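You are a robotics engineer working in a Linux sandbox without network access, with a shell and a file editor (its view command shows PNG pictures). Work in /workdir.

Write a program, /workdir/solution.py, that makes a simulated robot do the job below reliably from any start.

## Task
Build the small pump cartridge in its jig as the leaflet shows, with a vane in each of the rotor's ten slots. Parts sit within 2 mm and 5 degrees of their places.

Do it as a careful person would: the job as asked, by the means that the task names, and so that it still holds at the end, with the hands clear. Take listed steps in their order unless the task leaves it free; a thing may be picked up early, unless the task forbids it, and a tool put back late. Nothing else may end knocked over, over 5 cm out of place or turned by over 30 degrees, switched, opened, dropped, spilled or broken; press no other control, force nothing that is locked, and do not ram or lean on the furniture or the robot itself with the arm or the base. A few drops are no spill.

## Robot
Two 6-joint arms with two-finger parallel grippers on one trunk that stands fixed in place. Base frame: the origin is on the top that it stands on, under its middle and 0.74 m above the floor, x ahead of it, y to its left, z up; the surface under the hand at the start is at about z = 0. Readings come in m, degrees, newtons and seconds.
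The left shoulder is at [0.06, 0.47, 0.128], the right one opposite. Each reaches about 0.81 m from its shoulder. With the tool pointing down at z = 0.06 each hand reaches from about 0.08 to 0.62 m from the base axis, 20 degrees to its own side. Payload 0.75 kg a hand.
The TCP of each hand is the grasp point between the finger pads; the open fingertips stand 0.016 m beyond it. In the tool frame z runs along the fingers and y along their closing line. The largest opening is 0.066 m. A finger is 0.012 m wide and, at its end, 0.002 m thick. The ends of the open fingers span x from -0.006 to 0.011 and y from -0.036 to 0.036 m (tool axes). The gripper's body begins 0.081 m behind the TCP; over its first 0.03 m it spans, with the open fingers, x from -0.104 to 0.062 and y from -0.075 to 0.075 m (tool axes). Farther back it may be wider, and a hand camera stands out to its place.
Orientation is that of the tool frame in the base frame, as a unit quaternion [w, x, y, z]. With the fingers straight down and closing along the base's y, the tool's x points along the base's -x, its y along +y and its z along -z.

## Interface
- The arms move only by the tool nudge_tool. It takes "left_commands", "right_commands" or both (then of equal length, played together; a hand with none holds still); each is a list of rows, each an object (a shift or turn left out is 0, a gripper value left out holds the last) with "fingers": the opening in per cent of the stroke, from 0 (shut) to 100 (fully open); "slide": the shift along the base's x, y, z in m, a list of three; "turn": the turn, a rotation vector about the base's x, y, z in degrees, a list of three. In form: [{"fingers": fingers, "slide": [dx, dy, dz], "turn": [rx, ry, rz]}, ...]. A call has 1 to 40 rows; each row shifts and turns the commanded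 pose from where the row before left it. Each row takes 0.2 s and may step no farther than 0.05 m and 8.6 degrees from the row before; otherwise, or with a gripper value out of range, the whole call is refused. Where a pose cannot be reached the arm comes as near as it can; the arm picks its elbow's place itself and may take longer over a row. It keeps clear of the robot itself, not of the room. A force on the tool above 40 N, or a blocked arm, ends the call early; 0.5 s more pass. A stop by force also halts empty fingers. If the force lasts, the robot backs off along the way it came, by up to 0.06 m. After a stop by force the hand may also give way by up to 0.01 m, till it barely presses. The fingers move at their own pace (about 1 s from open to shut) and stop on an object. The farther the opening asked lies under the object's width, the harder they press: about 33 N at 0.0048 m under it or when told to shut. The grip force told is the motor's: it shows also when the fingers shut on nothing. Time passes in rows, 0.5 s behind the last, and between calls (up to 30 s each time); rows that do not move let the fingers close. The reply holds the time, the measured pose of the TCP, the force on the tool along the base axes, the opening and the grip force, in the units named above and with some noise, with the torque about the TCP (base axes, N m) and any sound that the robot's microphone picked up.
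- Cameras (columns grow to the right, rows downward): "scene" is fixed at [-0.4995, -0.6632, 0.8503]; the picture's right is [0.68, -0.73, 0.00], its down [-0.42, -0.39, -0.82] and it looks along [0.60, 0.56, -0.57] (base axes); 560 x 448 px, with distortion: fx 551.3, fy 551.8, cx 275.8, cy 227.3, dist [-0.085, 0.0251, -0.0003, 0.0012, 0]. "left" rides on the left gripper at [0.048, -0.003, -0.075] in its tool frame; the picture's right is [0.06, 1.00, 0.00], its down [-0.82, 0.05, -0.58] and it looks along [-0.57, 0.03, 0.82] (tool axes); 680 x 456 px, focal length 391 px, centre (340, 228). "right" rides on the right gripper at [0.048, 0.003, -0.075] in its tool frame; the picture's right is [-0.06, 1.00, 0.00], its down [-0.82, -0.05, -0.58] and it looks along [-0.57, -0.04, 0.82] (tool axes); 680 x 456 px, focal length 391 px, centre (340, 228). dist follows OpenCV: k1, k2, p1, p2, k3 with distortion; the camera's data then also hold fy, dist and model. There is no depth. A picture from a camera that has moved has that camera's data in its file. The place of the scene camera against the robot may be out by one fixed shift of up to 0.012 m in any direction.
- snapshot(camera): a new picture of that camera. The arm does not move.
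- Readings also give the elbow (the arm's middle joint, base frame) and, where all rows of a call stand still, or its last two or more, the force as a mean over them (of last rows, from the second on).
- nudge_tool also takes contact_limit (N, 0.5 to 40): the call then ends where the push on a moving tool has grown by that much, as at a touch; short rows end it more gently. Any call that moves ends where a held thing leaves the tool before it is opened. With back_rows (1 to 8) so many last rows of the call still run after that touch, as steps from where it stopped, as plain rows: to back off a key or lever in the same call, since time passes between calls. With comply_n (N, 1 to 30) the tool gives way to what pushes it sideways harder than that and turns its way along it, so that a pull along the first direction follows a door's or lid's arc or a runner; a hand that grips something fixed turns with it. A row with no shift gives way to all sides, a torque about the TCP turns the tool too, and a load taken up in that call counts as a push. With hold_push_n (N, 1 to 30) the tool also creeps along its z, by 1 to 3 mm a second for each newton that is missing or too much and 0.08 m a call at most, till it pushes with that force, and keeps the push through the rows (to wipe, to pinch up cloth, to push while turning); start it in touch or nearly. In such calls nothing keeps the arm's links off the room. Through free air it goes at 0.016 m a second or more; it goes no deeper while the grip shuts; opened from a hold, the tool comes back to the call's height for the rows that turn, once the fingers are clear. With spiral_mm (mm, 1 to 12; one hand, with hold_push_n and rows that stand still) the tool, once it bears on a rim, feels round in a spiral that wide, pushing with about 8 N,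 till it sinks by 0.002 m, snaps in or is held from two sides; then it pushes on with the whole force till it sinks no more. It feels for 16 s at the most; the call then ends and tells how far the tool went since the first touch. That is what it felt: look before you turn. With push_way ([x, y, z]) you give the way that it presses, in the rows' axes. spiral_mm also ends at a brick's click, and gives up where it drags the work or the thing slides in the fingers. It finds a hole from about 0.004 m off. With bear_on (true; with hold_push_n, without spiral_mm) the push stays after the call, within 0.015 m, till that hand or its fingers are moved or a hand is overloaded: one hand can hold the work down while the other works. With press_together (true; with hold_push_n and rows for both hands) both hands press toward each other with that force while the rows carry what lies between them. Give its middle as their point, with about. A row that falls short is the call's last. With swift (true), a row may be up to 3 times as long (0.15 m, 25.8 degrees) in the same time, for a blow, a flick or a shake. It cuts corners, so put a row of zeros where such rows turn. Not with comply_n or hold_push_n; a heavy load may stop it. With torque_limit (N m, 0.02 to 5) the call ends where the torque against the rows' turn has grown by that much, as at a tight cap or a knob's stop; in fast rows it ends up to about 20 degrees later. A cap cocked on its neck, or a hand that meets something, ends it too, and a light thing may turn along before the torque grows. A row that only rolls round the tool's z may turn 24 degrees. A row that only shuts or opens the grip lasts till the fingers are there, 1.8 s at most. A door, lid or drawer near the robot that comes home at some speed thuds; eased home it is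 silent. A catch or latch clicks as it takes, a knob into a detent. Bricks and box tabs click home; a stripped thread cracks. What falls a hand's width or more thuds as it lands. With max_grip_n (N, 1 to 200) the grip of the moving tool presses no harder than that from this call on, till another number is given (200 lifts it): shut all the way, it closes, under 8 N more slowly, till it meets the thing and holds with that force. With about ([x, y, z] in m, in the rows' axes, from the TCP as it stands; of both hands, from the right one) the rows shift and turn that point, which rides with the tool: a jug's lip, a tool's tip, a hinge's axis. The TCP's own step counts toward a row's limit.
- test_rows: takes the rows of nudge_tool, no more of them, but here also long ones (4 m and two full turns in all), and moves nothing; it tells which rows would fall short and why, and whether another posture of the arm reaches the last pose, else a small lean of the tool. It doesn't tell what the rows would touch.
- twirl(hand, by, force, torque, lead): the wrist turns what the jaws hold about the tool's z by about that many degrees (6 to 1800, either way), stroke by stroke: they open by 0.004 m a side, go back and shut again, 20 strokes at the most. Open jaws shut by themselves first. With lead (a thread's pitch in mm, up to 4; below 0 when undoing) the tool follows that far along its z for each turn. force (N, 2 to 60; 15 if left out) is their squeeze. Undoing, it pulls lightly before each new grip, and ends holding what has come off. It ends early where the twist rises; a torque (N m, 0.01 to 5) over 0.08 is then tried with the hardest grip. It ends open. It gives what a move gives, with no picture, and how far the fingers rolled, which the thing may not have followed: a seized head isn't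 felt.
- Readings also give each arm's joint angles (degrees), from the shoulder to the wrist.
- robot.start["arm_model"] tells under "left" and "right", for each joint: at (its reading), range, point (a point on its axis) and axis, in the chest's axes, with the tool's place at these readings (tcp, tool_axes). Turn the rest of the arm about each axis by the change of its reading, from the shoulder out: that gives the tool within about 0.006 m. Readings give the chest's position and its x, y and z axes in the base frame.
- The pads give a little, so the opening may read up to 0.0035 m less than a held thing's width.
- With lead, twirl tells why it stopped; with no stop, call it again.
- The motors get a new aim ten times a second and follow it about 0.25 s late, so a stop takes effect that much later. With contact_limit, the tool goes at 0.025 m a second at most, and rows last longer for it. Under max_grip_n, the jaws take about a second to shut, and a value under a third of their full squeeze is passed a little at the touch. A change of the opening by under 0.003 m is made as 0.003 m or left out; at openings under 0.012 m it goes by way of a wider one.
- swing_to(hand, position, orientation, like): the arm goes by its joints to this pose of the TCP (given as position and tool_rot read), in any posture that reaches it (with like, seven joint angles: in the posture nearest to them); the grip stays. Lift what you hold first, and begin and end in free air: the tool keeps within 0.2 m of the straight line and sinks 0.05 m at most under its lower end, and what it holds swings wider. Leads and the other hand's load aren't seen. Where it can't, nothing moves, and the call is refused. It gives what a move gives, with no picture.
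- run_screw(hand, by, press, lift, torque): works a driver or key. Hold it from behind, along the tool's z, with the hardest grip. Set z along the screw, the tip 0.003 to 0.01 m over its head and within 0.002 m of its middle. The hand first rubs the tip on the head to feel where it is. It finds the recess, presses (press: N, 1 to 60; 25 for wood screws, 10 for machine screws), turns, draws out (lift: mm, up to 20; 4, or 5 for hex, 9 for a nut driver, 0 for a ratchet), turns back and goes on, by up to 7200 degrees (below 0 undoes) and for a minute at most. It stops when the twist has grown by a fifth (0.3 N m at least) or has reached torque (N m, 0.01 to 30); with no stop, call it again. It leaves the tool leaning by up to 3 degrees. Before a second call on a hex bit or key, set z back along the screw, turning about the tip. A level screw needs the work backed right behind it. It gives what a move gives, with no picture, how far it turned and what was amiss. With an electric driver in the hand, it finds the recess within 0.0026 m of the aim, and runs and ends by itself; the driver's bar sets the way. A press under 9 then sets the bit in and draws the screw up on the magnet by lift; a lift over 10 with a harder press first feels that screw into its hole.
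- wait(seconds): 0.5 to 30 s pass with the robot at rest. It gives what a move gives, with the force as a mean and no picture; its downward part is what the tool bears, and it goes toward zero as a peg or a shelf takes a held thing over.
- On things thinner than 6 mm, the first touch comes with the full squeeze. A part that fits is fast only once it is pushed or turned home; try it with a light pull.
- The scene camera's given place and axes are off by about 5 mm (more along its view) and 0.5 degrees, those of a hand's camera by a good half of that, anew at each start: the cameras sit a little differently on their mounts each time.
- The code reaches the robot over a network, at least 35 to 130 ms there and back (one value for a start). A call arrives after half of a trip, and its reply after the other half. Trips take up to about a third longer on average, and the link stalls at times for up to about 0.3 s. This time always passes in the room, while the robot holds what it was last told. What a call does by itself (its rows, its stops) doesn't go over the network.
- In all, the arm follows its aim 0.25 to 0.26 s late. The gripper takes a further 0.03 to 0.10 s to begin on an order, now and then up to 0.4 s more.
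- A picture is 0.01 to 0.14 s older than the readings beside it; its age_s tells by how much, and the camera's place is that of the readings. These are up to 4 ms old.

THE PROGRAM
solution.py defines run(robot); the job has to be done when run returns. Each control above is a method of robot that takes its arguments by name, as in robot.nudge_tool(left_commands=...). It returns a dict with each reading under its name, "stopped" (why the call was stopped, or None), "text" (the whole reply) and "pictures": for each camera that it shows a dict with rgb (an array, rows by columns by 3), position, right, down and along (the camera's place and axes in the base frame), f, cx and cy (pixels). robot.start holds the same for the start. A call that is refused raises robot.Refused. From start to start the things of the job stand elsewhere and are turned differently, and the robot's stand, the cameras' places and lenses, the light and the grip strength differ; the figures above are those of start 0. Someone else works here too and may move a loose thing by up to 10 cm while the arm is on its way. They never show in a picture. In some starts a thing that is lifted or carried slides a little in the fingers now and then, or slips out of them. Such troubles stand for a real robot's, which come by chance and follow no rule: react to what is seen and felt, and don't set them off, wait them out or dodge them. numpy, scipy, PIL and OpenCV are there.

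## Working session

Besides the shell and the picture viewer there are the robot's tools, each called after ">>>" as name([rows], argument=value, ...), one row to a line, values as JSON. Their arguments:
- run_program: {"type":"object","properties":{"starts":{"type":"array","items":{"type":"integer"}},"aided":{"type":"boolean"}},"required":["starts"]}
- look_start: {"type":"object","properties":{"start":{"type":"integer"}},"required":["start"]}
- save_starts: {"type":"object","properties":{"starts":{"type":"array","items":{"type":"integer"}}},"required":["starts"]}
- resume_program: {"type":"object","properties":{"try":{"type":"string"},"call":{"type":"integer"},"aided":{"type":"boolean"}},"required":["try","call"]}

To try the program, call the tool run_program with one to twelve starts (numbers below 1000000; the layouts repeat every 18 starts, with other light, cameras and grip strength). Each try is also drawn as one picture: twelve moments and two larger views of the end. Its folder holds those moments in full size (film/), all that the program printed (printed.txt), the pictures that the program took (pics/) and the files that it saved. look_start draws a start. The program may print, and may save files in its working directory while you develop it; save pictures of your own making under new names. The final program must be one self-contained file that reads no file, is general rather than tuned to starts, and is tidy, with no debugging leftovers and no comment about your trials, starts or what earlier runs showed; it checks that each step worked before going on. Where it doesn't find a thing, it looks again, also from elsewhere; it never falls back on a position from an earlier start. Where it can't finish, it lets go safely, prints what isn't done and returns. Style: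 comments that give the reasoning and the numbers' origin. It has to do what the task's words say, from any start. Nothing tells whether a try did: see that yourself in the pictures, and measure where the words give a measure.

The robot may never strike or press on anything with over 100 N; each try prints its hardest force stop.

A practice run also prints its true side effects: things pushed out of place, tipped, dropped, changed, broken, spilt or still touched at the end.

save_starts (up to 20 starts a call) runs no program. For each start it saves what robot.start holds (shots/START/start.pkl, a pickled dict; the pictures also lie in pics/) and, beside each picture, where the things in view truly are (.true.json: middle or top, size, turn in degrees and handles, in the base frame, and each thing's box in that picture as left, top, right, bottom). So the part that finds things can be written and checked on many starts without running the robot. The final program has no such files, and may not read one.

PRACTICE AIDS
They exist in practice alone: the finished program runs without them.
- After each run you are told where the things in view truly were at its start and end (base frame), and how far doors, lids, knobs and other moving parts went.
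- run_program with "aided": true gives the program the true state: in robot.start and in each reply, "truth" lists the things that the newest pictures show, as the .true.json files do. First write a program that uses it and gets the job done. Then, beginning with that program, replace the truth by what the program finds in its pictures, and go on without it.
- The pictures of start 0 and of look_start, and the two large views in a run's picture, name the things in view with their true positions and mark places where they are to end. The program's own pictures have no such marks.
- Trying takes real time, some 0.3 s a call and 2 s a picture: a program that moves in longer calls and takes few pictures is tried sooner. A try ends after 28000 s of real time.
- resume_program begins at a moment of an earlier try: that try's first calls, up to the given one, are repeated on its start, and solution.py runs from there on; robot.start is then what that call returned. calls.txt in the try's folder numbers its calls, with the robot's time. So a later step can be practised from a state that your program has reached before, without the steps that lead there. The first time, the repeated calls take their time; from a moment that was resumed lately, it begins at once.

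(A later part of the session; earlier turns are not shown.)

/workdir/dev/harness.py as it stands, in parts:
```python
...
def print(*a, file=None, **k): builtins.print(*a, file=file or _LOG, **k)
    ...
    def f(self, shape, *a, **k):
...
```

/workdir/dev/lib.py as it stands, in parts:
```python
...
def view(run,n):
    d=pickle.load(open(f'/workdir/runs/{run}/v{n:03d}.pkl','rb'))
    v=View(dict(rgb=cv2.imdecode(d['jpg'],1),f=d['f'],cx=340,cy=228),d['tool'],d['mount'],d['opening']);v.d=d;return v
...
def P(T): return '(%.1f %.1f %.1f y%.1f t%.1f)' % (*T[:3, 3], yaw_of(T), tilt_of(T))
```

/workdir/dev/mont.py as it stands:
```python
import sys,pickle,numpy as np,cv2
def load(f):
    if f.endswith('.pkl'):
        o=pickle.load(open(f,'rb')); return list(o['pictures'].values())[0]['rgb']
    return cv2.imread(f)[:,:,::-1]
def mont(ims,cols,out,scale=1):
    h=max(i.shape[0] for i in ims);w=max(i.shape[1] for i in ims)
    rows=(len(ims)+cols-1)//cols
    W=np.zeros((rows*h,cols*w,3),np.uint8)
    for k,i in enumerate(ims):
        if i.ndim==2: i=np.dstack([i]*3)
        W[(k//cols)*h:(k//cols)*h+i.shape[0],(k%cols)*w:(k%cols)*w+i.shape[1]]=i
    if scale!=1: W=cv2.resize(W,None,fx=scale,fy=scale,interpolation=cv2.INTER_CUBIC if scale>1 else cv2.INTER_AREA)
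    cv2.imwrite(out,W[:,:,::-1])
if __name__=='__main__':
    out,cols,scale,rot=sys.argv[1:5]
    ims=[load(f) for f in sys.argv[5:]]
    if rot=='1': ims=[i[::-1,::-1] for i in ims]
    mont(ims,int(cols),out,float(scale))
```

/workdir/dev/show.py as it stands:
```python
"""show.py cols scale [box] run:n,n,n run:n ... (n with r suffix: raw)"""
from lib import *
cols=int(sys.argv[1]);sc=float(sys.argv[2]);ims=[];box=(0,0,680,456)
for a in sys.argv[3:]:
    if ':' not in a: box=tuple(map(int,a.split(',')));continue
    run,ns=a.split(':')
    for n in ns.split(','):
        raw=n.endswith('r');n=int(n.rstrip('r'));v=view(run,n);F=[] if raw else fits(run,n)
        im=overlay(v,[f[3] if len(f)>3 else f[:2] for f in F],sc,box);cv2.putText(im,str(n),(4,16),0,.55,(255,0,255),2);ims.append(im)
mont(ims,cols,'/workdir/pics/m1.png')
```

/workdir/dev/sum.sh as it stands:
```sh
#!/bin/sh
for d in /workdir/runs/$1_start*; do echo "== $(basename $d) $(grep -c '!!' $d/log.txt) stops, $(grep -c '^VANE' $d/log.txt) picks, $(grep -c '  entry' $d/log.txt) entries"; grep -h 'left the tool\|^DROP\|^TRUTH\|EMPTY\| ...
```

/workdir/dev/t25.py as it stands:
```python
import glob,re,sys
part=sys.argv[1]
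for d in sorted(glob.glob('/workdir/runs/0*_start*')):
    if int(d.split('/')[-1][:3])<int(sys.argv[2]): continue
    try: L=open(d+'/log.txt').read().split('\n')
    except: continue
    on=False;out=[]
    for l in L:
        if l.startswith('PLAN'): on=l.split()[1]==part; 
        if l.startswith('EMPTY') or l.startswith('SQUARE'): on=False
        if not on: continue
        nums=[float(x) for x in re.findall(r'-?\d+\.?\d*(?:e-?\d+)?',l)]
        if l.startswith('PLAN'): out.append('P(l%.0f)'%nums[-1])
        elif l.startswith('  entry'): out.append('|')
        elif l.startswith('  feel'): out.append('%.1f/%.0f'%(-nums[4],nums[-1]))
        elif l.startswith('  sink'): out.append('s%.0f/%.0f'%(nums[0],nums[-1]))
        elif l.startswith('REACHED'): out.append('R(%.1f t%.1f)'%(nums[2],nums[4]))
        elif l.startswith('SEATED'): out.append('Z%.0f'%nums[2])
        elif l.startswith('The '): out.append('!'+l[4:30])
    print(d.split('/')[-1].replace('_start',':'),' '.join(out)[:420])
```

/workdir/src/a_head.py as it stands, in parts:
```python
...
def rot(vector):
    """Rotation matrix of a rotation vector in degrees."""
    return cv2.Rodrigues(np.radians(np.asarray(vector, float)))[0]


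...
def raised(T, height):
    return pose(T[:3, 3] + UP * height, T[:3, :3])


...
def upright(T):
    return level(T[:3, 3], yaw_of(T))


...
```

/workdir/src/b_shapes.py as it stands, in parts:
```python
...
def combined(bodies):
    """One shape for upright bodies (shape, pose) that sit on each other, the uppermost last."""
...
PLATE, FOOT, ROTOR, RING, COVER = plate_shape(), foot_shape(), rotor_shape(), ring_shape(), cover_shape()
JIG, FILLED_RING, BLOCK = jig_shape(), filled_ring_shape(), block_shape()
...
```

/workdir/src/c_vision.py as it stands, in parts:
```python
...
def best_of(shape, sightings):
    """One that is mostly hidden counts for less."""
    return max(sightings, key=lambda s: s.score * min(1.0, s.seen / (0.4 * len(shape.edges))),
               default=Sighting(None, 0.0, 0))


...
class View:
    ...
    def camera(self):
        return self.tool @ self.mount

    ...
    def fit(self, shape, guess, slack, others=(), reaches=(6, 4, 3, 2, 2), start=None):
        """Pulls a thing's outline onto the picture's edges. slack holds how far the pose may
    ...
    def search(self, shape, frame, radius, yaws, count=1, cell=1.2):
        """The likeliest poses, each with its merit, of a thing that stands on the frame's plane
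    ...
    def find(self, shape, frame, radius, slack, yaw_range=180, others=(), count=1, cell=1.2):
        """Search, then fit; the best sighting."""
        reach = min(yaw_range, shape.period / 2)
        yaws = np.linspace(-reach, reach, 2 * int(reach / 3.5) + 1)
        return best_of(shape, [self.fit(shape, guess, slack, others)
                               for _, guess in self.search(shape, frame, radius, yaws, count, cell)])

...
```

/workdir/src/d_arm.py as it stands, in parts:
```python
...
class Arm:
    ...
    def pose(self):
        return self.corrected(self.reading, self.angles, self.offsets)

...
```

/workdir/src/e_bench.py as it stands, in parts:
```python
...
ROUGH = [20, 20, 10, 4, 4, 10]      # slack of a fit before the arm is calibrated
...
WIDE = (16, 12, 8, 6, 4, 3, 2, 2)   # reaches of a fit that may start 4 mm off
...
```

>>> run_program(starts=[120,121,122,123,124,125,126,127,128,129,130,131])

```text
start 120: the program ran to its end; ended at 907 s after 544 calls; force stops 0; side effects: none; picture: runs/041_start120/film.png
truly, at the start (base frame, m): slotted rotor middle [0.263, 0.272, 0.017], turned 156.0 degrees; small cam ring middle [0.093, 0.148, 0.017], turned 167.0 degrees; inlet cover middle [0.387, 0.082, 0.014], turned -99.0 degrees; small vane middle [0.194, -0.127, 0.021], turned -31.0 degrees; small vane middle [0.289, -0.044, 0.021], turned -31.0 degrees; small vane middle [0.242, -0.121, 0.021], turned -31.0 degrees; small vane middle [0.227, -0.147, 0.021], turned -31.0 degrees; vane block middle [0.242, -0.086, 0.008], turned -121.0 degrees; outlet plate middle [0.27, 0.15, 0.041], turned -90.0 degrees; leaflet middle [0.584, 0.142, 0.133], turned -84.0 degrees; box of nitrile gloves middle [0.62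, -0.38, 0.033], turned -98.0 degrees
truly, at the end (base frame, m): small cam ring middle [0.27, 0.15, 0.049], turned -91.0 degrees; inlet cover middle [0.27, 0.15, 0.08], turned 90.0 degrees; outlet plate middle [0.27, 0.15, 0.041], turned -90.0 degrees; vane block middle [0.238, -0.091, 0.008], turned -122.0 degrees; box of nitrile gloves middle [0.62, -0.38, 0.033], turned -98.0 degrees; leaflet middle [0.584, 0.142, 0.133], turned -84.0 degrees

start 121: the program ran to its end; ended at 980 s after 560 calls; force stops 0; side effects: none; picture: runs/041_start121/film.png
truly, at the start (base frame, m): slotted rotor middle [0.091, 0.081, 0.017], turned -116.0 degrees; small cam ring middle [0.251, 0.24, 0.017], turned 156.0 degrees; inlet cover middle [0.457, 0.316, 0.014], turned -124.0 degrees; small vane middle [0.242, -0.114, 0.021], turned -1.0 degrees; small vane middle [0.242, -0.144, 0.021], turned -1.0 degrees; small vane middle [0.241, -0.174, 0.021], turned -1.0 degrees; small vane middle [0.241, -0.204, 0.021], turned -1.0 degrees; small vane middle [0.24, -0.234, 0.021], turned -1.0 degrees; small vane middle [0.28, -0.115, 0.021], turned -1.0 degrees; small vane middle [0.28, -0.145, 0.021], turned -1.0 degrees; small vane middle [0.279, -0.175, 0.021], turned -1.0 degrees; small vane middle [0.279, -0.205, 0.021], turned -1.0 degrees; small vane middle [0.278, -0.235, 0.021], turned -1.0 degrees; lid middle [0.62, 0.61, 0.153], turned -80.0 degrees; vane block middle [0.26, -0.174, 0.008], turned -91.0 degrees; leaflet middle [0.496, -0.128, 0.133], turned -97.0 degrees
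truly, at the end (base frame, m): small cam ring middle [0.27, 0.05, 0.049], turned 89.0 degrees; inlet cover middle [0.27, 0.05, 0.08], turned 89.0 degrees; vane block middle [0.261, -0.178, 0.008], turned -91.0 degrees; leaflet middle [0.496, -0.128, 0.133], turned -97.0 degrees; outlet plate middle [0.27, 0.05, 0.041], turned -91.0 degrees; box of nitrile gloves middle [0.62, -0.48, 0.033], turned -98.0 degrees; lid middle [0.62, 0.61, 0.153], turned -80.0 degrees

start 122: the program ran to its end; ended at 1056 s after 639 calls; force stops 0; side effects: none; picture: runs/041_start122/film.png
truly, at the start (base frame, m): slotted rotor middle [0.348, 0.165, 0.017], turned -52.0 degrees; small cam ring middle [0.33, 0.306, 0.017], turned -48.0 degrees; inlet cover middle [0.05, 0.153, 0.014], turned 161.0 degrees; small vane middle [0.229, -0.053, 0.021], turned -15.0 degrees; small vane middle [0.221, -0.082, 0.021], turned -15.0 degrees; small vane middle [0.213, -0.111, 0.021], turned -15.0 degrees; small vane middle [0.205, -0.14, 0.021], turned -15.0 degrees; small vane middle [0.197, -0.169, 0.021], turned -15.0 degrees; small vane middle [0.265, -0.063, 0.021], turned -15.0 degrees; small vane middle [0.258, -0.091, 0.021], turned -15.0 degrees; small vane middle [0.25, -0.12, 0.021], turned -15.0 degrees; small vane middle [0.242, -0.149, 0.021], turned -15.0 degrees; small vane middle [0.234, -0.178, 0.021], turned -15.0 degrees; outlet plate middle [0.22, 0.1, 0.041], turned -90.0 degrees; leaflet middle [0.554, 0.048, 0.133], turned -91.0 degrees; vane block middle [0.231, -0.116, 0.008], turned -105.0 degrees
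truly, at the end (base frame, m): small cam ring middle [0.22, 0.1, 0.049], turned -90.0 degrees; inlet cover middle [0.22, 0.1, 0.08], turned -90.0 degrees; vane block middle [0.231, -0.119, 0.008], turned -105.0 degrees; outlet plate middle [0.22, 0.1, 0.041], turned -90.0 degrees; box of nitrile gloves middle [0.57, -0.43, 0.033], turned -98.0 degrees; lid middle [0.57, 0.66, 0.153], turned -80.0 degrees

start 123: the program ran to its end; ended at 955 s after 555 calls; force stops 0; side effects: none; picture: runs/041_start123/film.png
truly, at the start (base frame, m): slotted rotor middle [0.128, 0.049, 0.017], turned 19.0 degrees; small cam ring middle [0.226, 0.189, 0.017], turned 147.0 degrees; inlet cover middle [0.414, 0.302, 0.014], turned -167.0 degrees; small vane middle [0.315, -0.076, 0.021], turned 19.0 degrees; small vane middle [0.325, -0.104, 0.021], turned 19.0 degrees; small vane middle [0.335, -0.133, 0.021], turned 19.0 degrees; small vane middle [0.345, -0.161, 0.021], turned 19.0 degrees; small vane middle [0.355, -0.189, 0.021], turned 19.0 degrees; small vane middle [0.351, -0.063, 0.021], turned 19.0 degrees; small vane middle [0.361, -0.092, 0.021], turned 19.0 degrees; small vane middle [0.371, -0.12, 0.021], turned 19.0 degrees; small vane middle [0.381, -0.148, 0.021], turned 19.0 degrees; small vane middle [0.391, -0.177, 0.021], turned 19.0 degrees; outlet plate middle [0.27, 0.05, 0.041], turned -90.0 degrees; leaflet middle [0.548, -0.064, 0.133], turned -91.0 degrees; vane block middle [0.353, -0.126, 0.008], turned -71.0 degrees
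truly, at the end (base frame, m): small cam ring middle [0.27, 0.05, 0.049], turned 90.0 degrees; inlet cover middle [0.27, 0.05, 0.08], turned 90.0 degrees; vane block middle [0.354, -0.125, 0.008], turned -71.0 degrees; outlet plate middle [0.27, 0.05, 0.041], turned -90.0 degrees; box of nitrile gloves middle [0.62, -0.48, 0.033], turned -98.0 degrees

start 124: the program ran to its end; ended at 1145 s after 629 calls; force stops 0; side effects: none; picture: runs/041_start124/film.png
truly, at the start (base frame, m): slotted rotor middle [0.309, 0.013, 0.017], turned 10.0 degrees; small cam ring middle [0.293, 0.378, 0.017], turned -160.0 degrees; inlet cover middle [0.26, 0.134, 0.014], turned -101.0 degrees; small vane middle [0.054, -0.092, 0.021], turned 6.0 degrees; small vane middle [0.057, -0.122, 0.021], turned 6.0 degrees; small vane middle [0.06, -0.152, 0.021], turned 6.0 degrees; small vane middle [0.063, -0.182, 0.021], turned 6.0 degrees; small vane middle [0.067, -0.211, 0.021], turned 6.0 degrees; small vane middle [0.092, -0.088, 0.021], turned 6.0 degrees; small vane middle [0.095, -0.118, 0.021], turned 6.0 degrees; small vane middle [0.098, -0.148, 0.021], turned 6.0 degrees; small vane middle [0.101, -0.178, 0.021], turned 6.0 degrees; lid middle [0.52, 0.56, 0.153], turned -80.0 degrees; penetrating oil can middle [0.52, 0.56, 0.081], turned -80.0 degrees; box of nitrile gloves middle [0.52, -0.53, 0.033], turned -98.0 degrees
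truly, at the end (base frame, m): small cam ring middle [0.17, 0.0, 0.049], turned 92.0 degrees; inlet cover middle [0.17, 0.0, 0.08], turned -88.0 degrees; lid middle [0.52, 0.56, 0.153], turned -80.0 degrees; box of nitrile gloves middle [0.52, -0.53, 0.033], turned -98.0 degrees; penetrating oil can middle [0.52, 0.56, 0.081], turned -80.0 degrees; vane block middle [0.079, -0.151, 0.008], turned -84.0 degrees; leaflet middle [0.484, -0.061, 0.133], turned -90.0 degrees

start 125: the program ran to its end; ended at 936 s after 543 calls; force stops 0; side effects: none; picture: runs/041_start125/film.png
truly, at the start (base frame, m): slotted rotor middle [0.197, 0.288, 0.017], turned 168.0 degrees; small cam ring middle [0.127, 0.077, 0.017], turned 71.0 degrees; inlet cover middle [0.368, 0.197, 0.014], turned -119.0 degrees; small vane middle [0.174, -0.081, 0.021], turned 12.0 degrees; small vane middle [0.181, -0.11, 0.021], turned 12.0 degrees; small vane middle [0.187, -0.139, 0.021], turned 12.0 degrees; small vane middle [0.193, -0.169, 0.021], turned 12.0 degrees; small vane middle [0.199, -0.198, 0.021], turned 12.0 degrees; small vane middle [0.212, -0.073, 0.021], turned 12.0 degrees; small vane middle [0.218, -0.102, 0.021], turned 12.0 degrees; small vane middle [0.224, -0.132, 0.021], turned 12.0 degrees; small vane middle [0.23, -0.161, 0.021], turned 12.0 degrees; small vane middle [0.236, -0.19, 0.021], turned 12.0 degrees; outlet plate middle [0.27, 0.05, 0.041], turned -90.0 degrees; leaflet middle [0.551, -0.022, 0.133], turned -87.0 degrees; vane block middle [0.205, -0.136, 0.008], turned -78.0 degrees
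truly, at the end (base frame, m): small cam ring middle [0.27, 0.05, 0.049], turned 89.0 degrees; inlet cover middle [0.27, 0.05, 0.08], turned 89.0 degrees; vane block middle [0.205, -0.134, 0.008], turned -78.0 degrees; outlet plate middle [0.27, 0.05, 0.041], turned -91.0 degrees; box of nitrile gloves middle [0.62, -0.48, 0.033], turned -98.0 degrees; lid middle [0.62, 0.61, 0.153], turned -80.0 degrees

start 126: the program ran to its end; ended at 985 s after 573 calls; force stops 0; side effects: none; picture: runs/041_start126/film.png
truly, at the start (base frame, m): slotted rotor middle [0.333, 0.179, 0.017], turned 109.0 degrees; small cam ring middle [0.122, 0.123, 0.017], turned 135.0 degrees; inlet cover middle [0.39, 0.047, 0.014], turned 22.0 degrees; small vane middle [0.156, -0.067, 0.021], turned 19.0 degrees; small vane middle [0.166, -0.096, 0.021], turned 19.0 degrees; small vane middle [0.175, -0.124, 0.021], turned 19.0 degrees; small vane middle [0.185, -0.152, 0.021], turned 19.0 degrees; small vane middle [0.195, -0.181, 0.021], turned 19.0 degrees; small vane middle [0.192, -0.055, 0.021], turned 19.0 degrees; small vane middle [0.201, -0.083, 0.021], turned 19.0 degrees; small vane middle [0.211, -0.112, 0.021], turned 19.0 degrees; small vane middle [0.221, -0.14, 0.021], turned 19.0 degrees; small vane middle [0.231, -0.168, 0.021], turned 19.0 degrees; outlet plate middle [0.27, 0.05, 0.041], turned -90.0 degrees; leaflet middle [0.573, 0.087, 0.133], turned -91.0 degrees; vane block middle [0.193, -0.118, 0.008], turned -71.0 degrees
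truly, at the end (base frame, m): small cam ring middle [0.27, 0.049, 0.049], turned -89.0 degrees; inlet cover middle [0.27, 0.05, 0.08], turned -89.0 degrees; vane block middle [0.198, -0.109, 0.008], turned -70.0 degrees; outlet plate middle [0.27, 0.05, 0.041], turned -89.0 degrees; box of nitrile gloves middle [0.62, -0.48, 0.033], turned -98.0 degrees; lid middle [0.62, 0.61, 0.153], turned -80.0 degrees

start 127: the program ran to its end; ended at 959 s after 555 calls; force stops 0; side effects: none; picture: runs/041_start127/film.png
truly, at the start (base frame, m): slotted rotor middle [0.461, 0.345, 0.017], turned -161.0 degrees; small cam ring middle [0.206, 0.384, 0.017], turned 45.0 degrees; inlet cover middle [0.397, 0.178, 0.014], turned 62.0 degrees; outlet plate middle [0.27, 0.05, 0.041], turned -90.0 degrees; leaflet middle [0.605, -0.026, 0.133], turned -91.0 degrees; vane block middle [0.129, -0.011, 0.008], turned -94.0 degrees; lid middle [0.62, 0.61, 0.153], turned -80.0 degrees; penetrating oil can middle [0.62, 0.61, 0.081], turned -80.0 degrees
truly, at the end (base frame, m): small cam ring middle [0.27, 0.05, 0.049], turned -90.0 degrees; inlet cover middle [0.27, 0.05, 0.08], turned -90.0 degrees; outlet plate middle [0.27, 0.05, 0.041], turned -90.0 degrees; box of nitrile gloves middle [0.62, -0.48, 0.033], turned -98.0 degrees; lid middle [0.62, 0.61, 0.153], turned -80.0 degrees

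start 128: the program ran to its end; ended at 1036 s after 612 calls; force stops 0; side effects: none; picture: runs/041_start128/film.png
truly, at the start (base frame, m): slotted rotor middle [0.063, 0.178, 0.017], turned 92.0 degrees; small cam ring middle [0.438, 0.478, 0.017], turned 107.0 degrees; inlet cover middle [0.279, 0.34, 0.014], turned -89.0 degrees; small vane middle [0.29, 0.046, 0.021], turned -1.0 degrees; small vane middle [0.289, 0.016, 0.021], turned -1.0 degrees; small vane middle [0.289, -0.014, 0.021], turned -1.0 degrees; small vane middle [0.288, -0.044, 0.021], turned -1.0 degrees; small vane middle [0.287, -0.074, 0.021], turned -1.0 degrees; small vane middle [0.328, 0.045, 0.021], turned -1.0 degrees; small vane middle [0.327, 0.015, 0.021], turned -1.0 degrees; small vane middle [0.327, -0.015, 0.021], turned -1.0 degrees; small vane middle [0.326, -0.045, 0.021], turned -1.0 degrees; small vane middle [0.325, -0.075, 0.021], turned -1.0 degrees; outlet plate middle [0.27, 0.15, 0.041], turned -90.0 degrees; vane block middle [0.308, -0.015, 0.008], turned -91.0 degrees; leaflet middle [0.525, 0.127, 0.133], turned -105.0 degrees
truly, at the end (base frame, m): small cam ring middle [0.27, 0.15, 0.049], turned 91.0 degrees; inlet cover middle [0.27, 0.15, 0.08], turned -89.0 degrees; outlet plate middle [0.27, 0.15, 0.041], turned -89.0 degrees; leaflet middle [0.525, 0.127, 0.133], turned -105.0 degrees; box of nitrile gloves middle [0.62, -0.38, 0.033], turned -98.0 degrees

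start 129: the program ran to its end; ended at 859 s after 518 calls; force stops 0; side effects: none; picture: runs/041_start129/film.png
truly, at the start (base frame, m): slotted rotor middle [0.201, 0.313, 0.017], turned 138.0 degrees; small cam ring middle [0.318, 0.413, 0.017], turned 97.0 degrees; inlet cover middle [0.349, 0.208, 0.014], turned 50.0 degrees; small vane middle [0.102, 0.045, 0.021], turned 21.0 degrees; small vane middle [0.113, 0.017, 0.021], turned 21.0 degrees; small vane middle [0.124, -0.011, 0.021], turned 21.0 degrees; small vane middle [0.135, -0.039, 0.021], turned 21.0 degrees; small vane middle [0.146, -0.067, 0.021], turned 21.0 degrees; small vane middle [0.138, 0.059, 0.021], turned 21.0 degrees; small vane middle [0.149, 0.031, 0.021], turned 21.0 degrees; small vane middle [0.16, 0.003, 0.021], turned 21.0 degrees; small vane middle [0.17, -0.025, 0.021], turned 21.0 degrees; small vane middle [0.181, -0.053, 0.021], turned 21.0 degrees; box of nitrile gloves middle [0.57, -0.38, 0.033], turned -98.0 degrees; outlet plate middle [0.22, 0.15, 0.041], turned -90.0 degrees; lid middle [0.57, 0.71, 0.153], turned -80.0 degrees
truly, at the end (base frame, m): small cam ring middle [0.22, 0.15, 0.049], turned 90.0 degrees; inlet cover middle [0.22, 0.15, 0.08], turned -90.0 degrees; outlet plate middle [0.22, 0.15, 0.041], turned -90.0 degrees; box of nitrile gloves middle [0.57, -0.38, 0.033], turned -98.0 degrees; leaflet middle [0.544, 0.085, 0.133], turned -93.0 degrees

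start 130: the program ran to its end; ended at 993 s after 563 calls; force stops 0; side effects: none; picture: runs/041_start130/film.png
truly, at the start (base frame, m): slotted rotor middle [0.412, -0.072, 0.017], turned -142.0 degrees; small cam ring middle [0.237, 0.174, 0.017], turned 100.0 degrees; inlet cover middle [0.396, 0.193, 0.014], turned -159.0 degrees; small vane middle [0.153, -0.16, 0.021], turned 28.0 degrees; small vane middle [0.167, -0.186, 0.021], turned 28.0 degrees; small vane middle [0.181, -0.213, 0.021], turned 28.0 degrees; small vane middle [0.195, -0.239, 0.021], turned 28.0 degrees; small vane middle [0.209, -0.266, 0.021], turned 28.0 degrees; small vane middle [0.187, -0.142, 0.021], turned 28.0 degrees; small vane middle [0.201, -0.168, 0.021], turned 28.0 degrees; small vane middle [0.215, -0.195, 0.021], turned 28.0 degrees; small vane middle [0.229, -0.221, 0.021], turned 28.0 degrees; small vane middle [0.243, -0.248, 0.021], turned 28.0 degrees; lid middle [0.62, 0.56, 0.153], turned -80.0 degrees; penetrating oil can middle [0.62, 0.56, 0.081], turned -80.0 degrees; vane block middle [0.198, -0.204, 0.008], turned -62.0 degrees
truly, at the end (base frame, m): small cam ring middle [0.27, 0.0, 0.049], turned -91.0 degrees; inlet cover middle [0.27, 0.0, 0.08], turned 89.0 degrees; vane block middle [0.2, -0.199, 0.008], turned -62.0 degrees; box of nitrile gloves middle [0.62, -0.53, 0.033], turned -98.0 degrees; outlet plate middle [0.27, 0.0, 0.041], turned -91.0 degrees

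start 131: the program ran to its end; ended at 1226 s after 753 calls; force stops 0; side effects: none; picture: runs/041_start131/film.png
truly, at the start (base frame, m): slotted rotor middle [0.04, 0.198, 0.017], turned -147.0 degrees; small cam ring middle [0.302, 0.461, 0.017], turned -63.0 degrees; inlet cover middle [0.293, 0.291, 0.014], turned 155.0 degrees; small vane middle [0.205, -0.033, 0.021], turned 23.0 degrees; small vane middle [0.216, -0.06, 0.021], turned 23.0 degrees; small vane middle [0.228, -0.088, 0.021], turned 23.0 degrees; small vane middle [0.24, -0.116, 0.021], turned 23.0 degrees; small vane middle [0.251, -0.143, 0.021], turned 23.0 degrees; small vane middle [0.24, -0.018, 0.021], turned 23.0 degrees; small vane middle [0.251, -0.045, 0.021], turned 23.0 degrees; small vane middle [0.263, -0.073, 0.021], turned 23.0 degrees; small vane middle [0.275, -0.101, 0.021], turned 23.0 degrees; small vane middle [0.286, -0.128, 0.021], turned 23.0 degrees; outlet plate middle [0.27, 0.15, 0.041], turned -90.0 degrees; vane block middle [0.245, -0.08, 0.008], turned -67.0 degrees; leaflet middle [0.535, 0.079, 0.133], turned -71.0 degrees
truly, at the end (base frame, m): small cam ring middle [0.27, 0.149, 0.049], turned -90.0 degrees; inlet cover middle [0.27, 0.15, 0.08], turned 90.0 degrees; outlet plate middle [0.27, 0.15, 0.041], turned -90.0 degrees; vane block middle [0.245, -0.088, 0.008], turned -68.0 degrees; box of nitrile gloves middle [0.62, -0.38, 0.033], turned -98.0 degrees; leaflet middle [0.535, 0.079, 0.133], turned -71.0 degrees
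```

```bash
cd /workdir; sh dev/sum.sh 041 | grep -v 'STATION\|EMPTY 10\|is built\|EMPTY 0' | cut -c1-130; cd dev; python3 t25.py ring 41 | cut -c1-200; python3 t25.py cover 41 | cut -c1-200
```

```text
== 041_start120 0 stops, 10 picks, 14 entries
 1 SQUARE 0.8
 1 DONE time 905.5 57.935645439
== 041_start121 0 stops, 10 picks, 13 entries
 1 SQUARE 0.6
 1 DONE time 978.6 56.789371064
== 041_start122 0 stops, 10 picks, 14 entries
 1 The vanes: the right camera does not show the jig well.
 1 SQUARE 4.3
 1 SQUARE 0.8
 1 DONE time 1054.7 75.771165178
== 041_start123 0 stops, 10 picks, 13 entries
 1 SQUARE 0.9
 1 DONE time 952.9 52.121876304
== 041_start124 0 stops, 10 picks, 14 entries
 1 SQUARE -2.6
 1 SQUARE -1.9
 1 DONE time 1143.3 66.169111788
== 041_start125 0 stops, 10 picks, 13 entries
 1 SQUARE 1.0
 1 DONE time 934.4 50.032481916
== 041_start126 0 stops, 10 picks, 13 entries
 1 SQUARE -0.8
 1 DONE time 983.4 57.068920237
== 041_start127 1 stops, 10 picks, 13 entries
 1  !! t148.1 left stopped in row 5 (left hand): the held thing left the tool; the commanded pose is now the measured one {} (241.
 1 The ring: it slipped out of the fingers.
 1 SQUARE -0.1
 1 DONE time 957.6 52.468311038
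== 041_start128 0 stops, 10 picks, 16 entries
 1 EMPTY 2
 1 SQUARE 0.0
 1 DONE time 1034.1 76.145991963
== 041_start129 0 stops, 10 picks, 15 entries
 1 SQUARE -0.4
 1 DONE time 857.0 43.562331048
== 041_start130 0 stops, 10 picks, 13 entries
 1 SQUARE 1.0
 1 DONE time 991.4 59.941148314
== 041_start131 0 stops, 10 picks, 16 entries
 5 The vanes: the right camera does not show the jig well.
 1 EMPTY 1
 1 SQUARE 0.5
 1 DONE time 1224.6 90.639839133
041:120 P(l25) | 4.7/-4 11.1/-4 R(-11.1 t1.6) s13/-4 s10/-0 s9/8 Z31
041:121 P(l0) | 6.5/-4 17.2/-7 R(-18.2 t0.6) s7/-7 s5/-4 s3/-4 s2/-3 s1/-4 Z31
041:122 P(l0) | 5.2/-4 13.3/-4 R(-14.0 t1.0) s10/-5 s8/6 s8/11 Z31
041:123 P(l0) | 6.1/-3 13.2/-3 R(-14.4 t1.0) s11/-4 s6/-4 s0/-3 Z31
041:124 P(l-18) | 5.0/-5 12.8/-6 R(-12.2 t2.4) s11/-6 s10/3 s10/4 Z30
041:125 P(l18) | 7.6/-4 15.0/-4 R(-16.3 t1.3) s9/-5 s3/-3 s2/-2 s0/-2 Z31
041:126 P(l18) | 1.6/-0 2.6/6 2.7/6 2.7/5 2.9/4 3.0/2 3.0/3 3.8/3 6.6/-2 6.5/-4 7.7/-5 8.2/-3 8.6/-2 8.8/-1 9.1/2 9.6/2 10.1/5 R(-8.7 t5.4) s12/4 s12/9 Z31
041:127 P(l0) !ring: it slipped out of th P(l0) | 5.3/-4 11.9/-4 R(-12.2 t0.2) s13/-3 s6/-5 s0/-4 Z32
041:128 P(l0) | 2.8/2 9.7/-4 15.8/-5 R(-16.1 t1.7) s8/-4 s7/9 Z31
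041:129 P(l0) | 2.7/7 6.8/8 10.3/10 R(-8.2 t2.6) s15/10 s4/-3 s1/-2 Z32
041:130 P(l-10) | 7.4/-4 17.6/-5 R(-18.0 t0.9) s6/-6 s2/-4 s1/-4 Z32
041:131 P(l0) | 2.2/8 3.1/12 3.5/12 3.8/10 3.9/10 7.7/-3 12.2/-3 R(-12.4 t2.0) s11/-4 s6/-1 s5/15 Z31
041:120 P(l-10) | 6.4/-1 R(-6.6 t0.6) s3/-2 s1/-1 Z66
041:121 P(l18) | 0.1/11 -0.3/8 -0.4/10 -0.2/10 -0.2/10 -0.3/8 -0.4/9 -0.7/7 -0.2/6 -0.2/8 3.1/-2 4.3/3 6.2/0 6.6/3 R(-7.7 t3.6) s2/2 s1/5 s1/8 s1/7 s1/8 Z66
041:122 P(l40) | 0.8/4 0.8/6 0.6/5 0.6/4 1.5/4 1.8/3 1.9/3 1.7/2 1.8/4 3.6/2 3.9/8 3.8/8 4.1/7 4.4/9 4.4/6 4.4/5 4.4/6 4.6/3 4.6/2 4.5/2 4.5/-2 R(-3.2 t8.8) | 1.5/7 1.9/10 1.8/9 1.9/8 2.3/5 2.4/5 2.5/
041:123 P(l18) | 1.2/8 1.6/12 1.5/11 1.8/12 1.8/10 1.7/11 6.6/-2 R(-6.6 t1.6) s3/-2 s2/3 s1/7 s1/8 s1/9 s1/10 Z66
041:124 P(l-18) | 4.1/6 4.7/11 4.9/14 5.0/12 5.0/13 5.1/13 5.1/13 5.4/12 5.5/12 8.8/6 R(-7.8 t0.4) s2/5 s1/7 s1/9 s1/12 Z67
041:125 P(l0) | 5.7/-3 9.5/9 R(-9.0 t0.5) s0/8 Z66
041:126 P(l-18) | 2.1/9 2.3/13 2.3/13 2.3/11 2.4/13 2.5/13 2.7/12 2.7/8 2.9/10 2.9/10 3.1/10 3.1/11 3.3/11 3.4/13 3.3/12 3.3/12 8.5/1 R(-7.8 t1.6) s2/2 s2/5 s1/10 s1/10 s1/11 s0/9 Z65
041:127 P(l-10) | 5.1/5 5.5/11 8.8/3 R(-8.5 t1.2) s1/4 Z66
041:128 P(l0) | 4.8/-2 9.5/8 R(-9.3 t0.7) s0/8 Z66
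041:129 P(l0) | 7.7/-3 R(-8.1 t0.5) s2/-1 s1/3 s1/8 s1/12 s1/12 s1/15 s1/16 s0/16 Z67
041:130 P(l18) | -0.1/10 -0.0/10 -0.0/10 -0.1/9 -0.1/8 0.0/8 4.8/-1 8.2/-3 R(-7.6 t0.7) s2/-3 s2/1 s2/4 s2/7 s2/8 s1/14 s1/15 s1/16 Z67
041:131 P(l0) | 4.9/-2 9.2/8 R(-9.2 t0.2) s0/7 Z66
```

```bash
cd /workdir && awk '/^EMPTY 10/{on=1} on' runs/041_start131/log.txt | head -64 | cut -c1-110; awk '/^EMPTY 10/{on=1} on' runs/041_start122/log.txt | head -20 | cut -c1-110
```

```text
EMPTY 10
 v25 find jig (270.1 164.3 4.4 y7.2 t3.9) sc 0.26 n654
 v26 find jig (268.1 163.6 4.3 y9.0 t3.4) sc 0.23 n652
 v27 find jig (266.1 156.7 1.8 y-0.9 t2.5) sc 0.36 n649
 v28 find jig (268.0 165.1 2.8 y-14.4 t2.6) sc 0.20 n631
 v29 find jig (267.4 154.9 0.9 y-14.5 t2.3) sc 0.21 n604
The vanes: the right camera does not show the jig well.
 v30 find block (241.0 -70.9 1.9 y21.7 t1.2) sc 0.79 n247
 v31 find block (243.1 -71.5 4.8 y21.5 t1.4) sc 0.78 n214
 v31 fit vane (247.1 -134.7 7.3 y22.5 t1.5) sc 0.56 n59
 v31 fit vane (247.9 -134.2 7.3 y21.7 t2.7) sc 0.36 n71
 v31 fit vane (246.7 -135.0 7.2 y20.8 t5.5) sc 0.30 n42
 v31 fit vane (236.2 -106.8 7.9 y21.0 t1.5) sc 0.57 n80
 v31 fit vane (236.5 -106.5 8.0 y21.0 t2.7) sc 0.41 n80
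 v31 fit vane (235.8 -107.2 7.9 y20.5 t5.5) sc 0.34 n80
 v31 fit vane (225.4 -78.9 8.6 y21.3 t1.5) sc 0.67 n80
 v31 fit vane (225.6 -78.4 8.7 y21.1 t2.7) sc 0.45 n80
 v31 fit vane (225.0 -79.4 8.5 y21.6 t5.6) sc 0.49 n78
 v31 fit vane (214.2 -51.0 9.3 y21.0 t1.5) sc 0.64 n80
 v31 fit vane (214.3 -50.5 9.4 y21.0 t2.7) sc 0.47 n79
 v31 fit vane (214.1 -51.5 9.2 y21.3 t5.6) sc 0.41 n78
 v31 fit vane (203.5 -23.0 10.0 y21.8 t1.5) sc 0.64 n79
 v31 fit vane (203.6 -22.6 10.1 y21.5 t2.7) sc 0.51 n78
 v31 fit vane (203.4 -23.5 9.9 y21.8 t5.6) sc 0.45 n77
 v31 fit vane (282.4 -120.5 7.5 y21.1 t1.5) sc 0.49 n80
 v31 fit vane (283.8 -120.1 7.6 y21.8 t2.6) sc 0.28 n79
 v31 fit vane (282.6 -120.8 7.5 y22.2 t5.5) sc 0.26 n80
 v31 fit vane (271.3 -92.6 8.2 y21.6 t1.5) sc 0.60 n79
 v31 fit vane (272.5 -92.2 8.3 y21.3 t2.7) sc 0.31 n79
 v31 fit vane (271.7 -92.9 8.2 y21.6 t5.5) sc 0.28 n79
 v31 fit vane (260.3 -64.8 8.9 y21.7 t1.5) sc 0.58 n79
 v31 fit vane (261.1 -64.3 9.0 y21.5 t2.7) sc 0.37 n79
 v31 fit vane (260.6 -65.1 8.8 y21.6 t5.5) sc 0.31 n77
 v31 fit vane (249.4 -36.9 9.6 y21.5 t1.5) sc 0.62 n79
 v31 fit vane (250.0 -36.3 9.7 y21.7 t2.7) sc 0.42 n79
 v31 fit vane (248.9 -37.5 9.4 y20.8 t5.5) sc 0.38 n77
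 v31 fit vane (238.6 -9.0 10.3 y21.4 t1.5) sc 0.61 n79
 v31 fit vane (239.0 -8.5 10.4 y21.6 t2.7) sc 0.53 n79
 v31 fit vane (238.0 -9.6 10.1 y21.1 t5.5) sc 0.49 n76
 v32 find block (241.1 -70.4 -0.4 y21.7 t1.4) sc 0.80 n225
 v32 fit vane (245.9 -133.2 2.1 y23.6 t1.3) sc 0.56 n79
 v32 fit vane (245.1 -132.9 2.1 y22.1 t3.0) sc 0.22 n77
 v32 fit vane (245.0 -133.8 2.3 y21.1 t5.4) sc 0.28 n79
STOCK [0, 1, 2, 3, 4, 5, 6, 7, 8, 9] unknown set()
 v33 find jig (266.2 162.7 -0.9 y-13.3 t1.4) sc 0.25 n652
 v34 find jig (266.4 156.4 3.0 y-1.4 t2.6) sc 0.37 n650
 v35 find jig (266.1 157.2 1.4 y-0.0 t2.4) sc 0.31 n649
 v36 find jig (266.0 157.0 2.5 y-0.7 t2.4) sc 0.35 n649
 v37 find jig (266.8 166.5 1.6 y7.3 t3.3) sc 0.18 n616
The vanes: the right camera does not show the jig well.
 v38 find block (241.5 -70.6 2.3 y21.7 t1.2) sc 0.79 n253
 v39 find block (243.4 -71.3 4.6 y21.5 t1.5) sc 0.80 n219
 v39 fit vane (248.0 -134.5 7.0 y21.9 t1.6) sc 0.54 n66
 v39 fit vane (247.8 -134.3 7.0 y20.8 t2.6) sc 0.36 n73
 v39 fit vane (247.1 -134.9 6.9 y21.2 t5.6) sc 0.27 n53
 v39 fit vane (236.9 -106.6 7.7 y21.8 t1.6) sc 0.58 n80
 v39 fit vane (236.7 -106.3 7.8 y20.9 t2.6) sc 0.42 n80
 v39 fit vane (236.5 -106.9 7.7 y21.5 t5.6) sc 0.36 n80
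 v39 fit vane (225.5 -78.8 8.5 y21.2 t1.6) sc 0.64 n80
 v39 fit vane (225.6 -78.3 8.5 y20.8 t2.6) sc 0.48 n80
 v39 fit vane (225.1 -79.3 8.4 y21.3 t5.7) sc 0.43 n78
 v39 fit vane (214.4 -50.8 9.2 y21.0 t1.6) sc 0.63 n80
 v39 fit vane (214.7 -50.3 9.3 y21.0 t2.6) sc 0.50 n79
 v39 fit vane (214.3 -51.3 9.1 y21.0 t5.7) sc 0.43 n78
EMPTY 10
 v31 find jig (218.4 109.4 2.7 y0.7 t0.2) sc 0.26 n652
 v32 find jig (219.2 104.6 2.7 y-3.2 t1.3) sc 0.34 n650
 v33 find jig (217.9 109.7 1.8 y-0.8 t1.9) sc 0.31 n648
 v34 find jig (214.6 102.4 4.5 y-2.8 t1.8) sc 0.70 n646
 v35 find jig (221.5 95.2 0.1 y-2.1 t1.4) sc 0.60 n607
The vanes: the right camera does not show the jig well.
 v36 find block (230.4 -119.1 -0.8 y-15.4 t0.1) sc 0.77 n248
 v37 find block (230.4 -118.4 -0.4 y-15.6 t0.2) sc 0.80 n239
 v37 fit vane (195.9 -171.4 3.4 y-16.9 t0.2) sc 0.63 n80
 v37 fit vane (197.0 -171.1 3.3 y-16.1 t3.8) sc 0.30 n80
 v37 fit vane (196.0 -171.5 3.4 y-16.0 t4.3) sc 0.22 n81
 v37 fit vane (204.2 -142.3 3.5 y-16.7 t0.3) sc 0.53 n79
 v37 fit vane (203.6 -141.8 3.6 y-15.1 t4.0) sc 0.15 n79
 v37 fit vane (205.0 -142.8 3.4 y-14.8 t4.3) sc 0.26 n78
 v37 fit vane (212.5 -113.4 3.6 y-15.8 t0.3) sc 0.54 n79
 v37 fit vane (211.1 -112.8 3.8 y-16.1 t4.0) sc 0.33 n79
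 v37 fit vane (212.7 -113.9 3.5 y-15.3 t4.3) sc 0.29 n77
 v37 fit vane (220.6 -84.4 3.7 y-15.8 t0.3) sc 0.56 n79
 v37 fit vane (219.7 -84.0 3.8 y-15.7 t4.0) sc 0.34 n79
```

```bash
cd /workdir && python3 dev/show.py 3 1.5 200,60,490,340 041_start131:25,27,34 041_start122:31,32,34; grep -n 'find jig' runs/041_start131/log.txt | sed -n '14,60p' | cut -c1-80 | head -40
```

```text
144: v34 find jig (266.4 156.4 3.0 y-1.4 t2.6) sc 0.37 n650
145: v35 find jig (266.1 157.2 1.4 y-0.0 t2.4) sc 0.31 n649
146: v36 find jig (266.0 157.0 2.5 y-0.7 t2.4) sc 0.35 n649
147: v37 find jig (266.8 166.5 1.6 y7.3 t3.3) sc 0.18 n616
186: v41 find jig (267.6 156.3 3.3 y-1.6 t3.3) sc 0.39 n651
187: v42 find jig (266.2 157.2 2.6 y-1.2 t2.7) sc 0.37 n650
188: v43 find jig (266.1 157.4 1.5 y-0.5 t2.3) sc 0.32 n649
189: v44 find jig (267.0 155.8 3.4 y-1.7 t2.4) sc 0.36 n649
190: v45 find jig (266.4 154.1 2.6 y-1.5 t3.0) sc 0.32 n604
229: v49 find jig (267.4 156.3 4.1 y-1.5 t2.5) sc 0.40 n653
230: v50 find jig (264.1 160.7 -1.8 y-12.4 t2.2) sc 0.21 n652
231: v51 find jig (266.5 157.4 1.4 y-0.7 t2.3) sc 0.32 n649
232: v52 find jig (266.9 156.0 3.1 y-1.7 t2.5) sc 0.36 n649
233: v53 find jig (266.1 154.0 2.6 y-1.6 t3.1) sc 0.33 n606
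272: v57 find jig (267.6 157.1 3.8 y-1.3 t2.4) sc 0.40 n652
273: v58 find jig (266.7 156.7 3.5 y-1.6 t2.1) sc 0.39 n650
274: v59 find jig (265.9 157.3 1.5 y0.1 t2.4) sc 0.34 n649
275: v60 find jig (266.6 157.0 1.6 y-0.1 t2.4) sc 0.31 n650
276: v61 find jig (266.8 164.0 3.4 y7.8 t3.4) sc 0.19 n613
315: v65 find jig (268.2 156.4 5.9 y-1.2 t0.9) sc 0.46 n651
316: v66 find jig (270.8 165.0 3.6 y-2.2 t2.8) sc 0.64 n649
317: v67 find jig (268.2 153.6 1.9 y-1.2 t0.8) sc 0.62 n648
318: v68 find jig (267.9 150.0 0.7 y-1.0 t0.2) sc 0.63 n648
319: v69 find jig (267.7 150.7 0.3 y-1.0 t0.6) sc 0.60 n585
806: v122 find jig (297.0 298.0 -7.1 y14.6 t0.3) sc 0.15 n432
```

View /workdir/pics/m1.png

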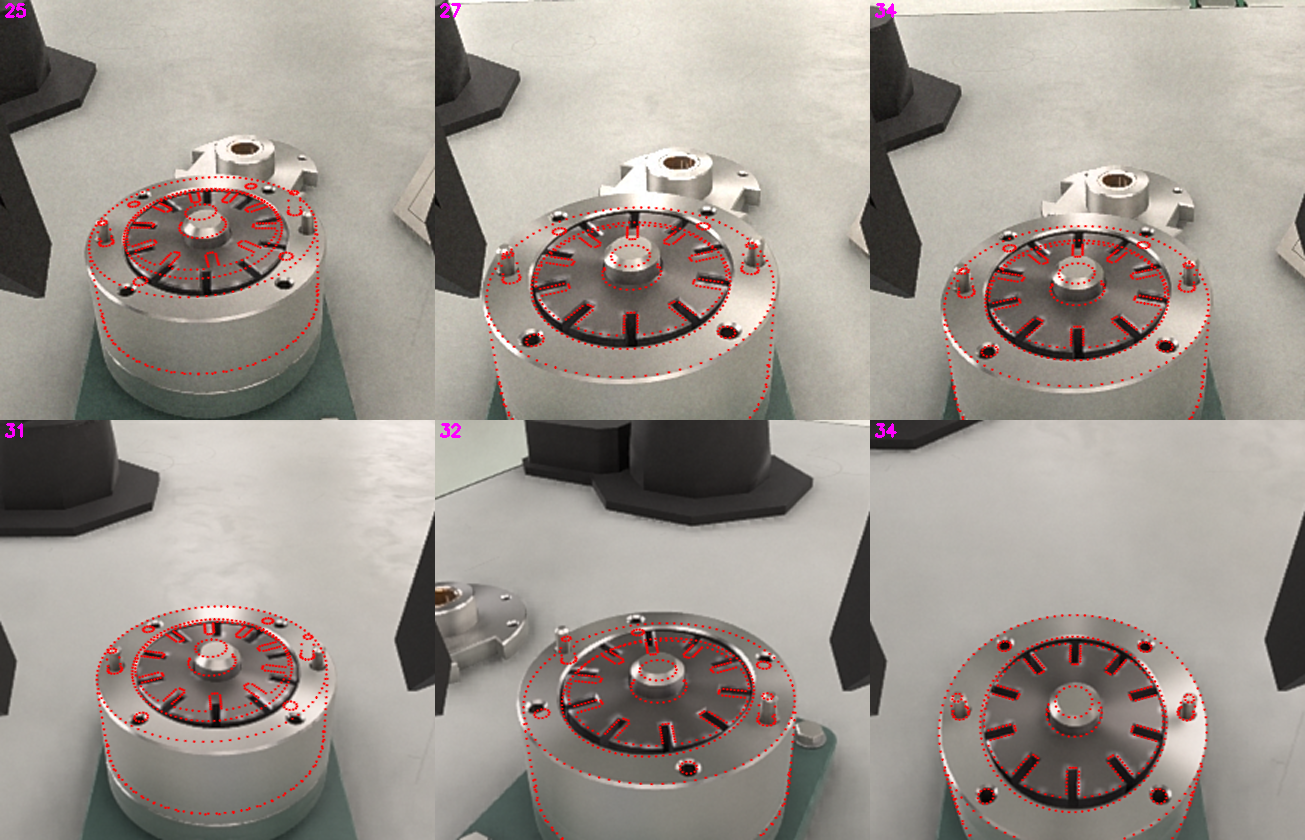

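```bash
cd /workdir/dev && cat > t26.py <<'E'
from lib import *
def stack(run):
    d=pickle.load(open(f'/workdir/runs/{run}/ringed.pkl','rb'));S={'rotor':ROTOR,'ring':FILLED_RING}
    return combined([(PLATE,np.eye(4))]+[(S[k],v) for k,v in d['built'].items()]),d['places']['jig']
def A(v,sh,J): return v.find(sh,J,60,ROUGH,12,count=2,cell=1.5)
def B(v,sh,J):
    return best_of(sh,[v.fit(sh,g,ROUGH,reaches=WIDE) for _,g in v.search(sh,J,60,np.linspace(-12,12,7),2,1.5)])
def C(v,sh,J): return best_of(sh,[v.find(sh,raised(J,h),60,ROUGH,12,count=1,cell=1.5) for h in (0,-9,9,-18,18)])
def D(v,sh,J):
    c=v.camera[:3,3]
    return best_of(sh,[v.find(sh,pose(c)@pose(axes=rot(v.camera[:3,0]*t))@pose(-c)@J,60,ROUGH,12,count=1,cell=1.5) for t in (0,-3,3,-6,6)])
for run,ns in(('041_start131',(25,26,27,28,29,33,37,65)),('041_start122',(31,32,33,34,35))):
    sh,J=stack(run);print(P(J))
    for n in ns:
        v=view(run,n);o=[]
        for f in(A,B,C,D):
            t=time.time();s=f(v,sh,upright(J));o.append('%s %.2f %.1fs'%(P(s.pose) if f in(C,D) else '',s.score,time.time()-t))
        print(n,' | '.join(o))
E
python3 t26.py
```

```text
(278.1 154.0 0.9 y-0.6 t1.1)
25  0.68 0.1s |  0.67 0.2s | (268.6 156.4 9.1 y-1.3 t1.1) 0.68 0.4s | (268.6 156.4 9.1 y-1.3 t1.1) 0.68 0.4s
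26  0.66 0.1s |  0.67 0.2s | (267.6 156.2 8.2 y-1.3 t0.9) 0.67 0.4s | (267.5 156.9 8.1 y-1.6 t1.6) 0.66 0.4s
27  0.67 0.1s |  0.67 0.2s | (267.4 156.4 7.7 y-1.3 t1.0) 0.67 0.4s | (267.4 156.4 7.7 y-1.3 t1.0) 0.67 0.3s
28  0.72 0.1s |  0.72 0.2s | (263.3 157.2 7.4 y-0.7 t1.8) 0.72 0.4s | (263.3 157.2 7.4 y-0.7 t1.8) 0.72 0.4s
29  0.61 0.2s |  0.64 0.2s | (266.5 159.5 5.9 y-1.8 t1.9) 0.61 0.4s | (266.5 159.5 5.9 y-1.8 t1.9) 0.61 0.4s
33  0.29 0.2s |  0.68 0.2s | (268.5 156.8 9.0 y-1.3 t1.2) 0.68 0.4s | (268.6 157.6 8.8 y-1.6 t1.8) 0.67 0.4s
37  0.65 0.1s |  0.65 0.2s | (266.1 157.5 6.9 y-1.2 t1.3) 0.65 0.4s | (266.1 157.4 6.9 y-1.2 t1.2) 0.65 0.4s
65  0.30 0.2s |  0.67 0.2s | (268.6 156.8 8.8 y-1.6 t1.6) 0.66 0.4s | (268.7 156.9 8.8 y-1.6 t1.6) 0.67 0.4s
(223.1 99.4 0.8 y-1.2 t0.2)
31  0.67 0.1s |  0.67 0.2s | (218.0 101.8 6.8 y-2.9 t2.1) 0.67 0.4s | (218.0 101.8 6.8 y-2.9 t2.1) 0.67 0.4s
32  0.64 0.2s |  0.63 0.2s | (218.0 103.6 7.6 y-2.9 t1.8) 0.64 0.4s | (218.0 103.0 7.9 y-2.7 t2.2) 0.64 0.4s
33  0.65 0.1s |  0.64 0.2s | (217.6 101.3 5.8 y-3.0 t2.0) 0.65 0.4s | (217.6 101.3 5.8 y-3.0 t2.0) 0.65 0.4s
34  0.70 0.1s |  0.70 0.2s | (214.5 102.2 4.7 y-2.3 t1.7) 0.70 0.4s | (214.6 102.2 4.7 y-2.3 t1.7) 0.70 0.4s
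35  0.58 0.1s |  0.62 0.2s | (221.6 95.2 0.7 y-2.4 t1.1) 0.58 0.4s | (221.6 95.2 0.7 y-2.4 t1.1) 0.58 0.4s
```

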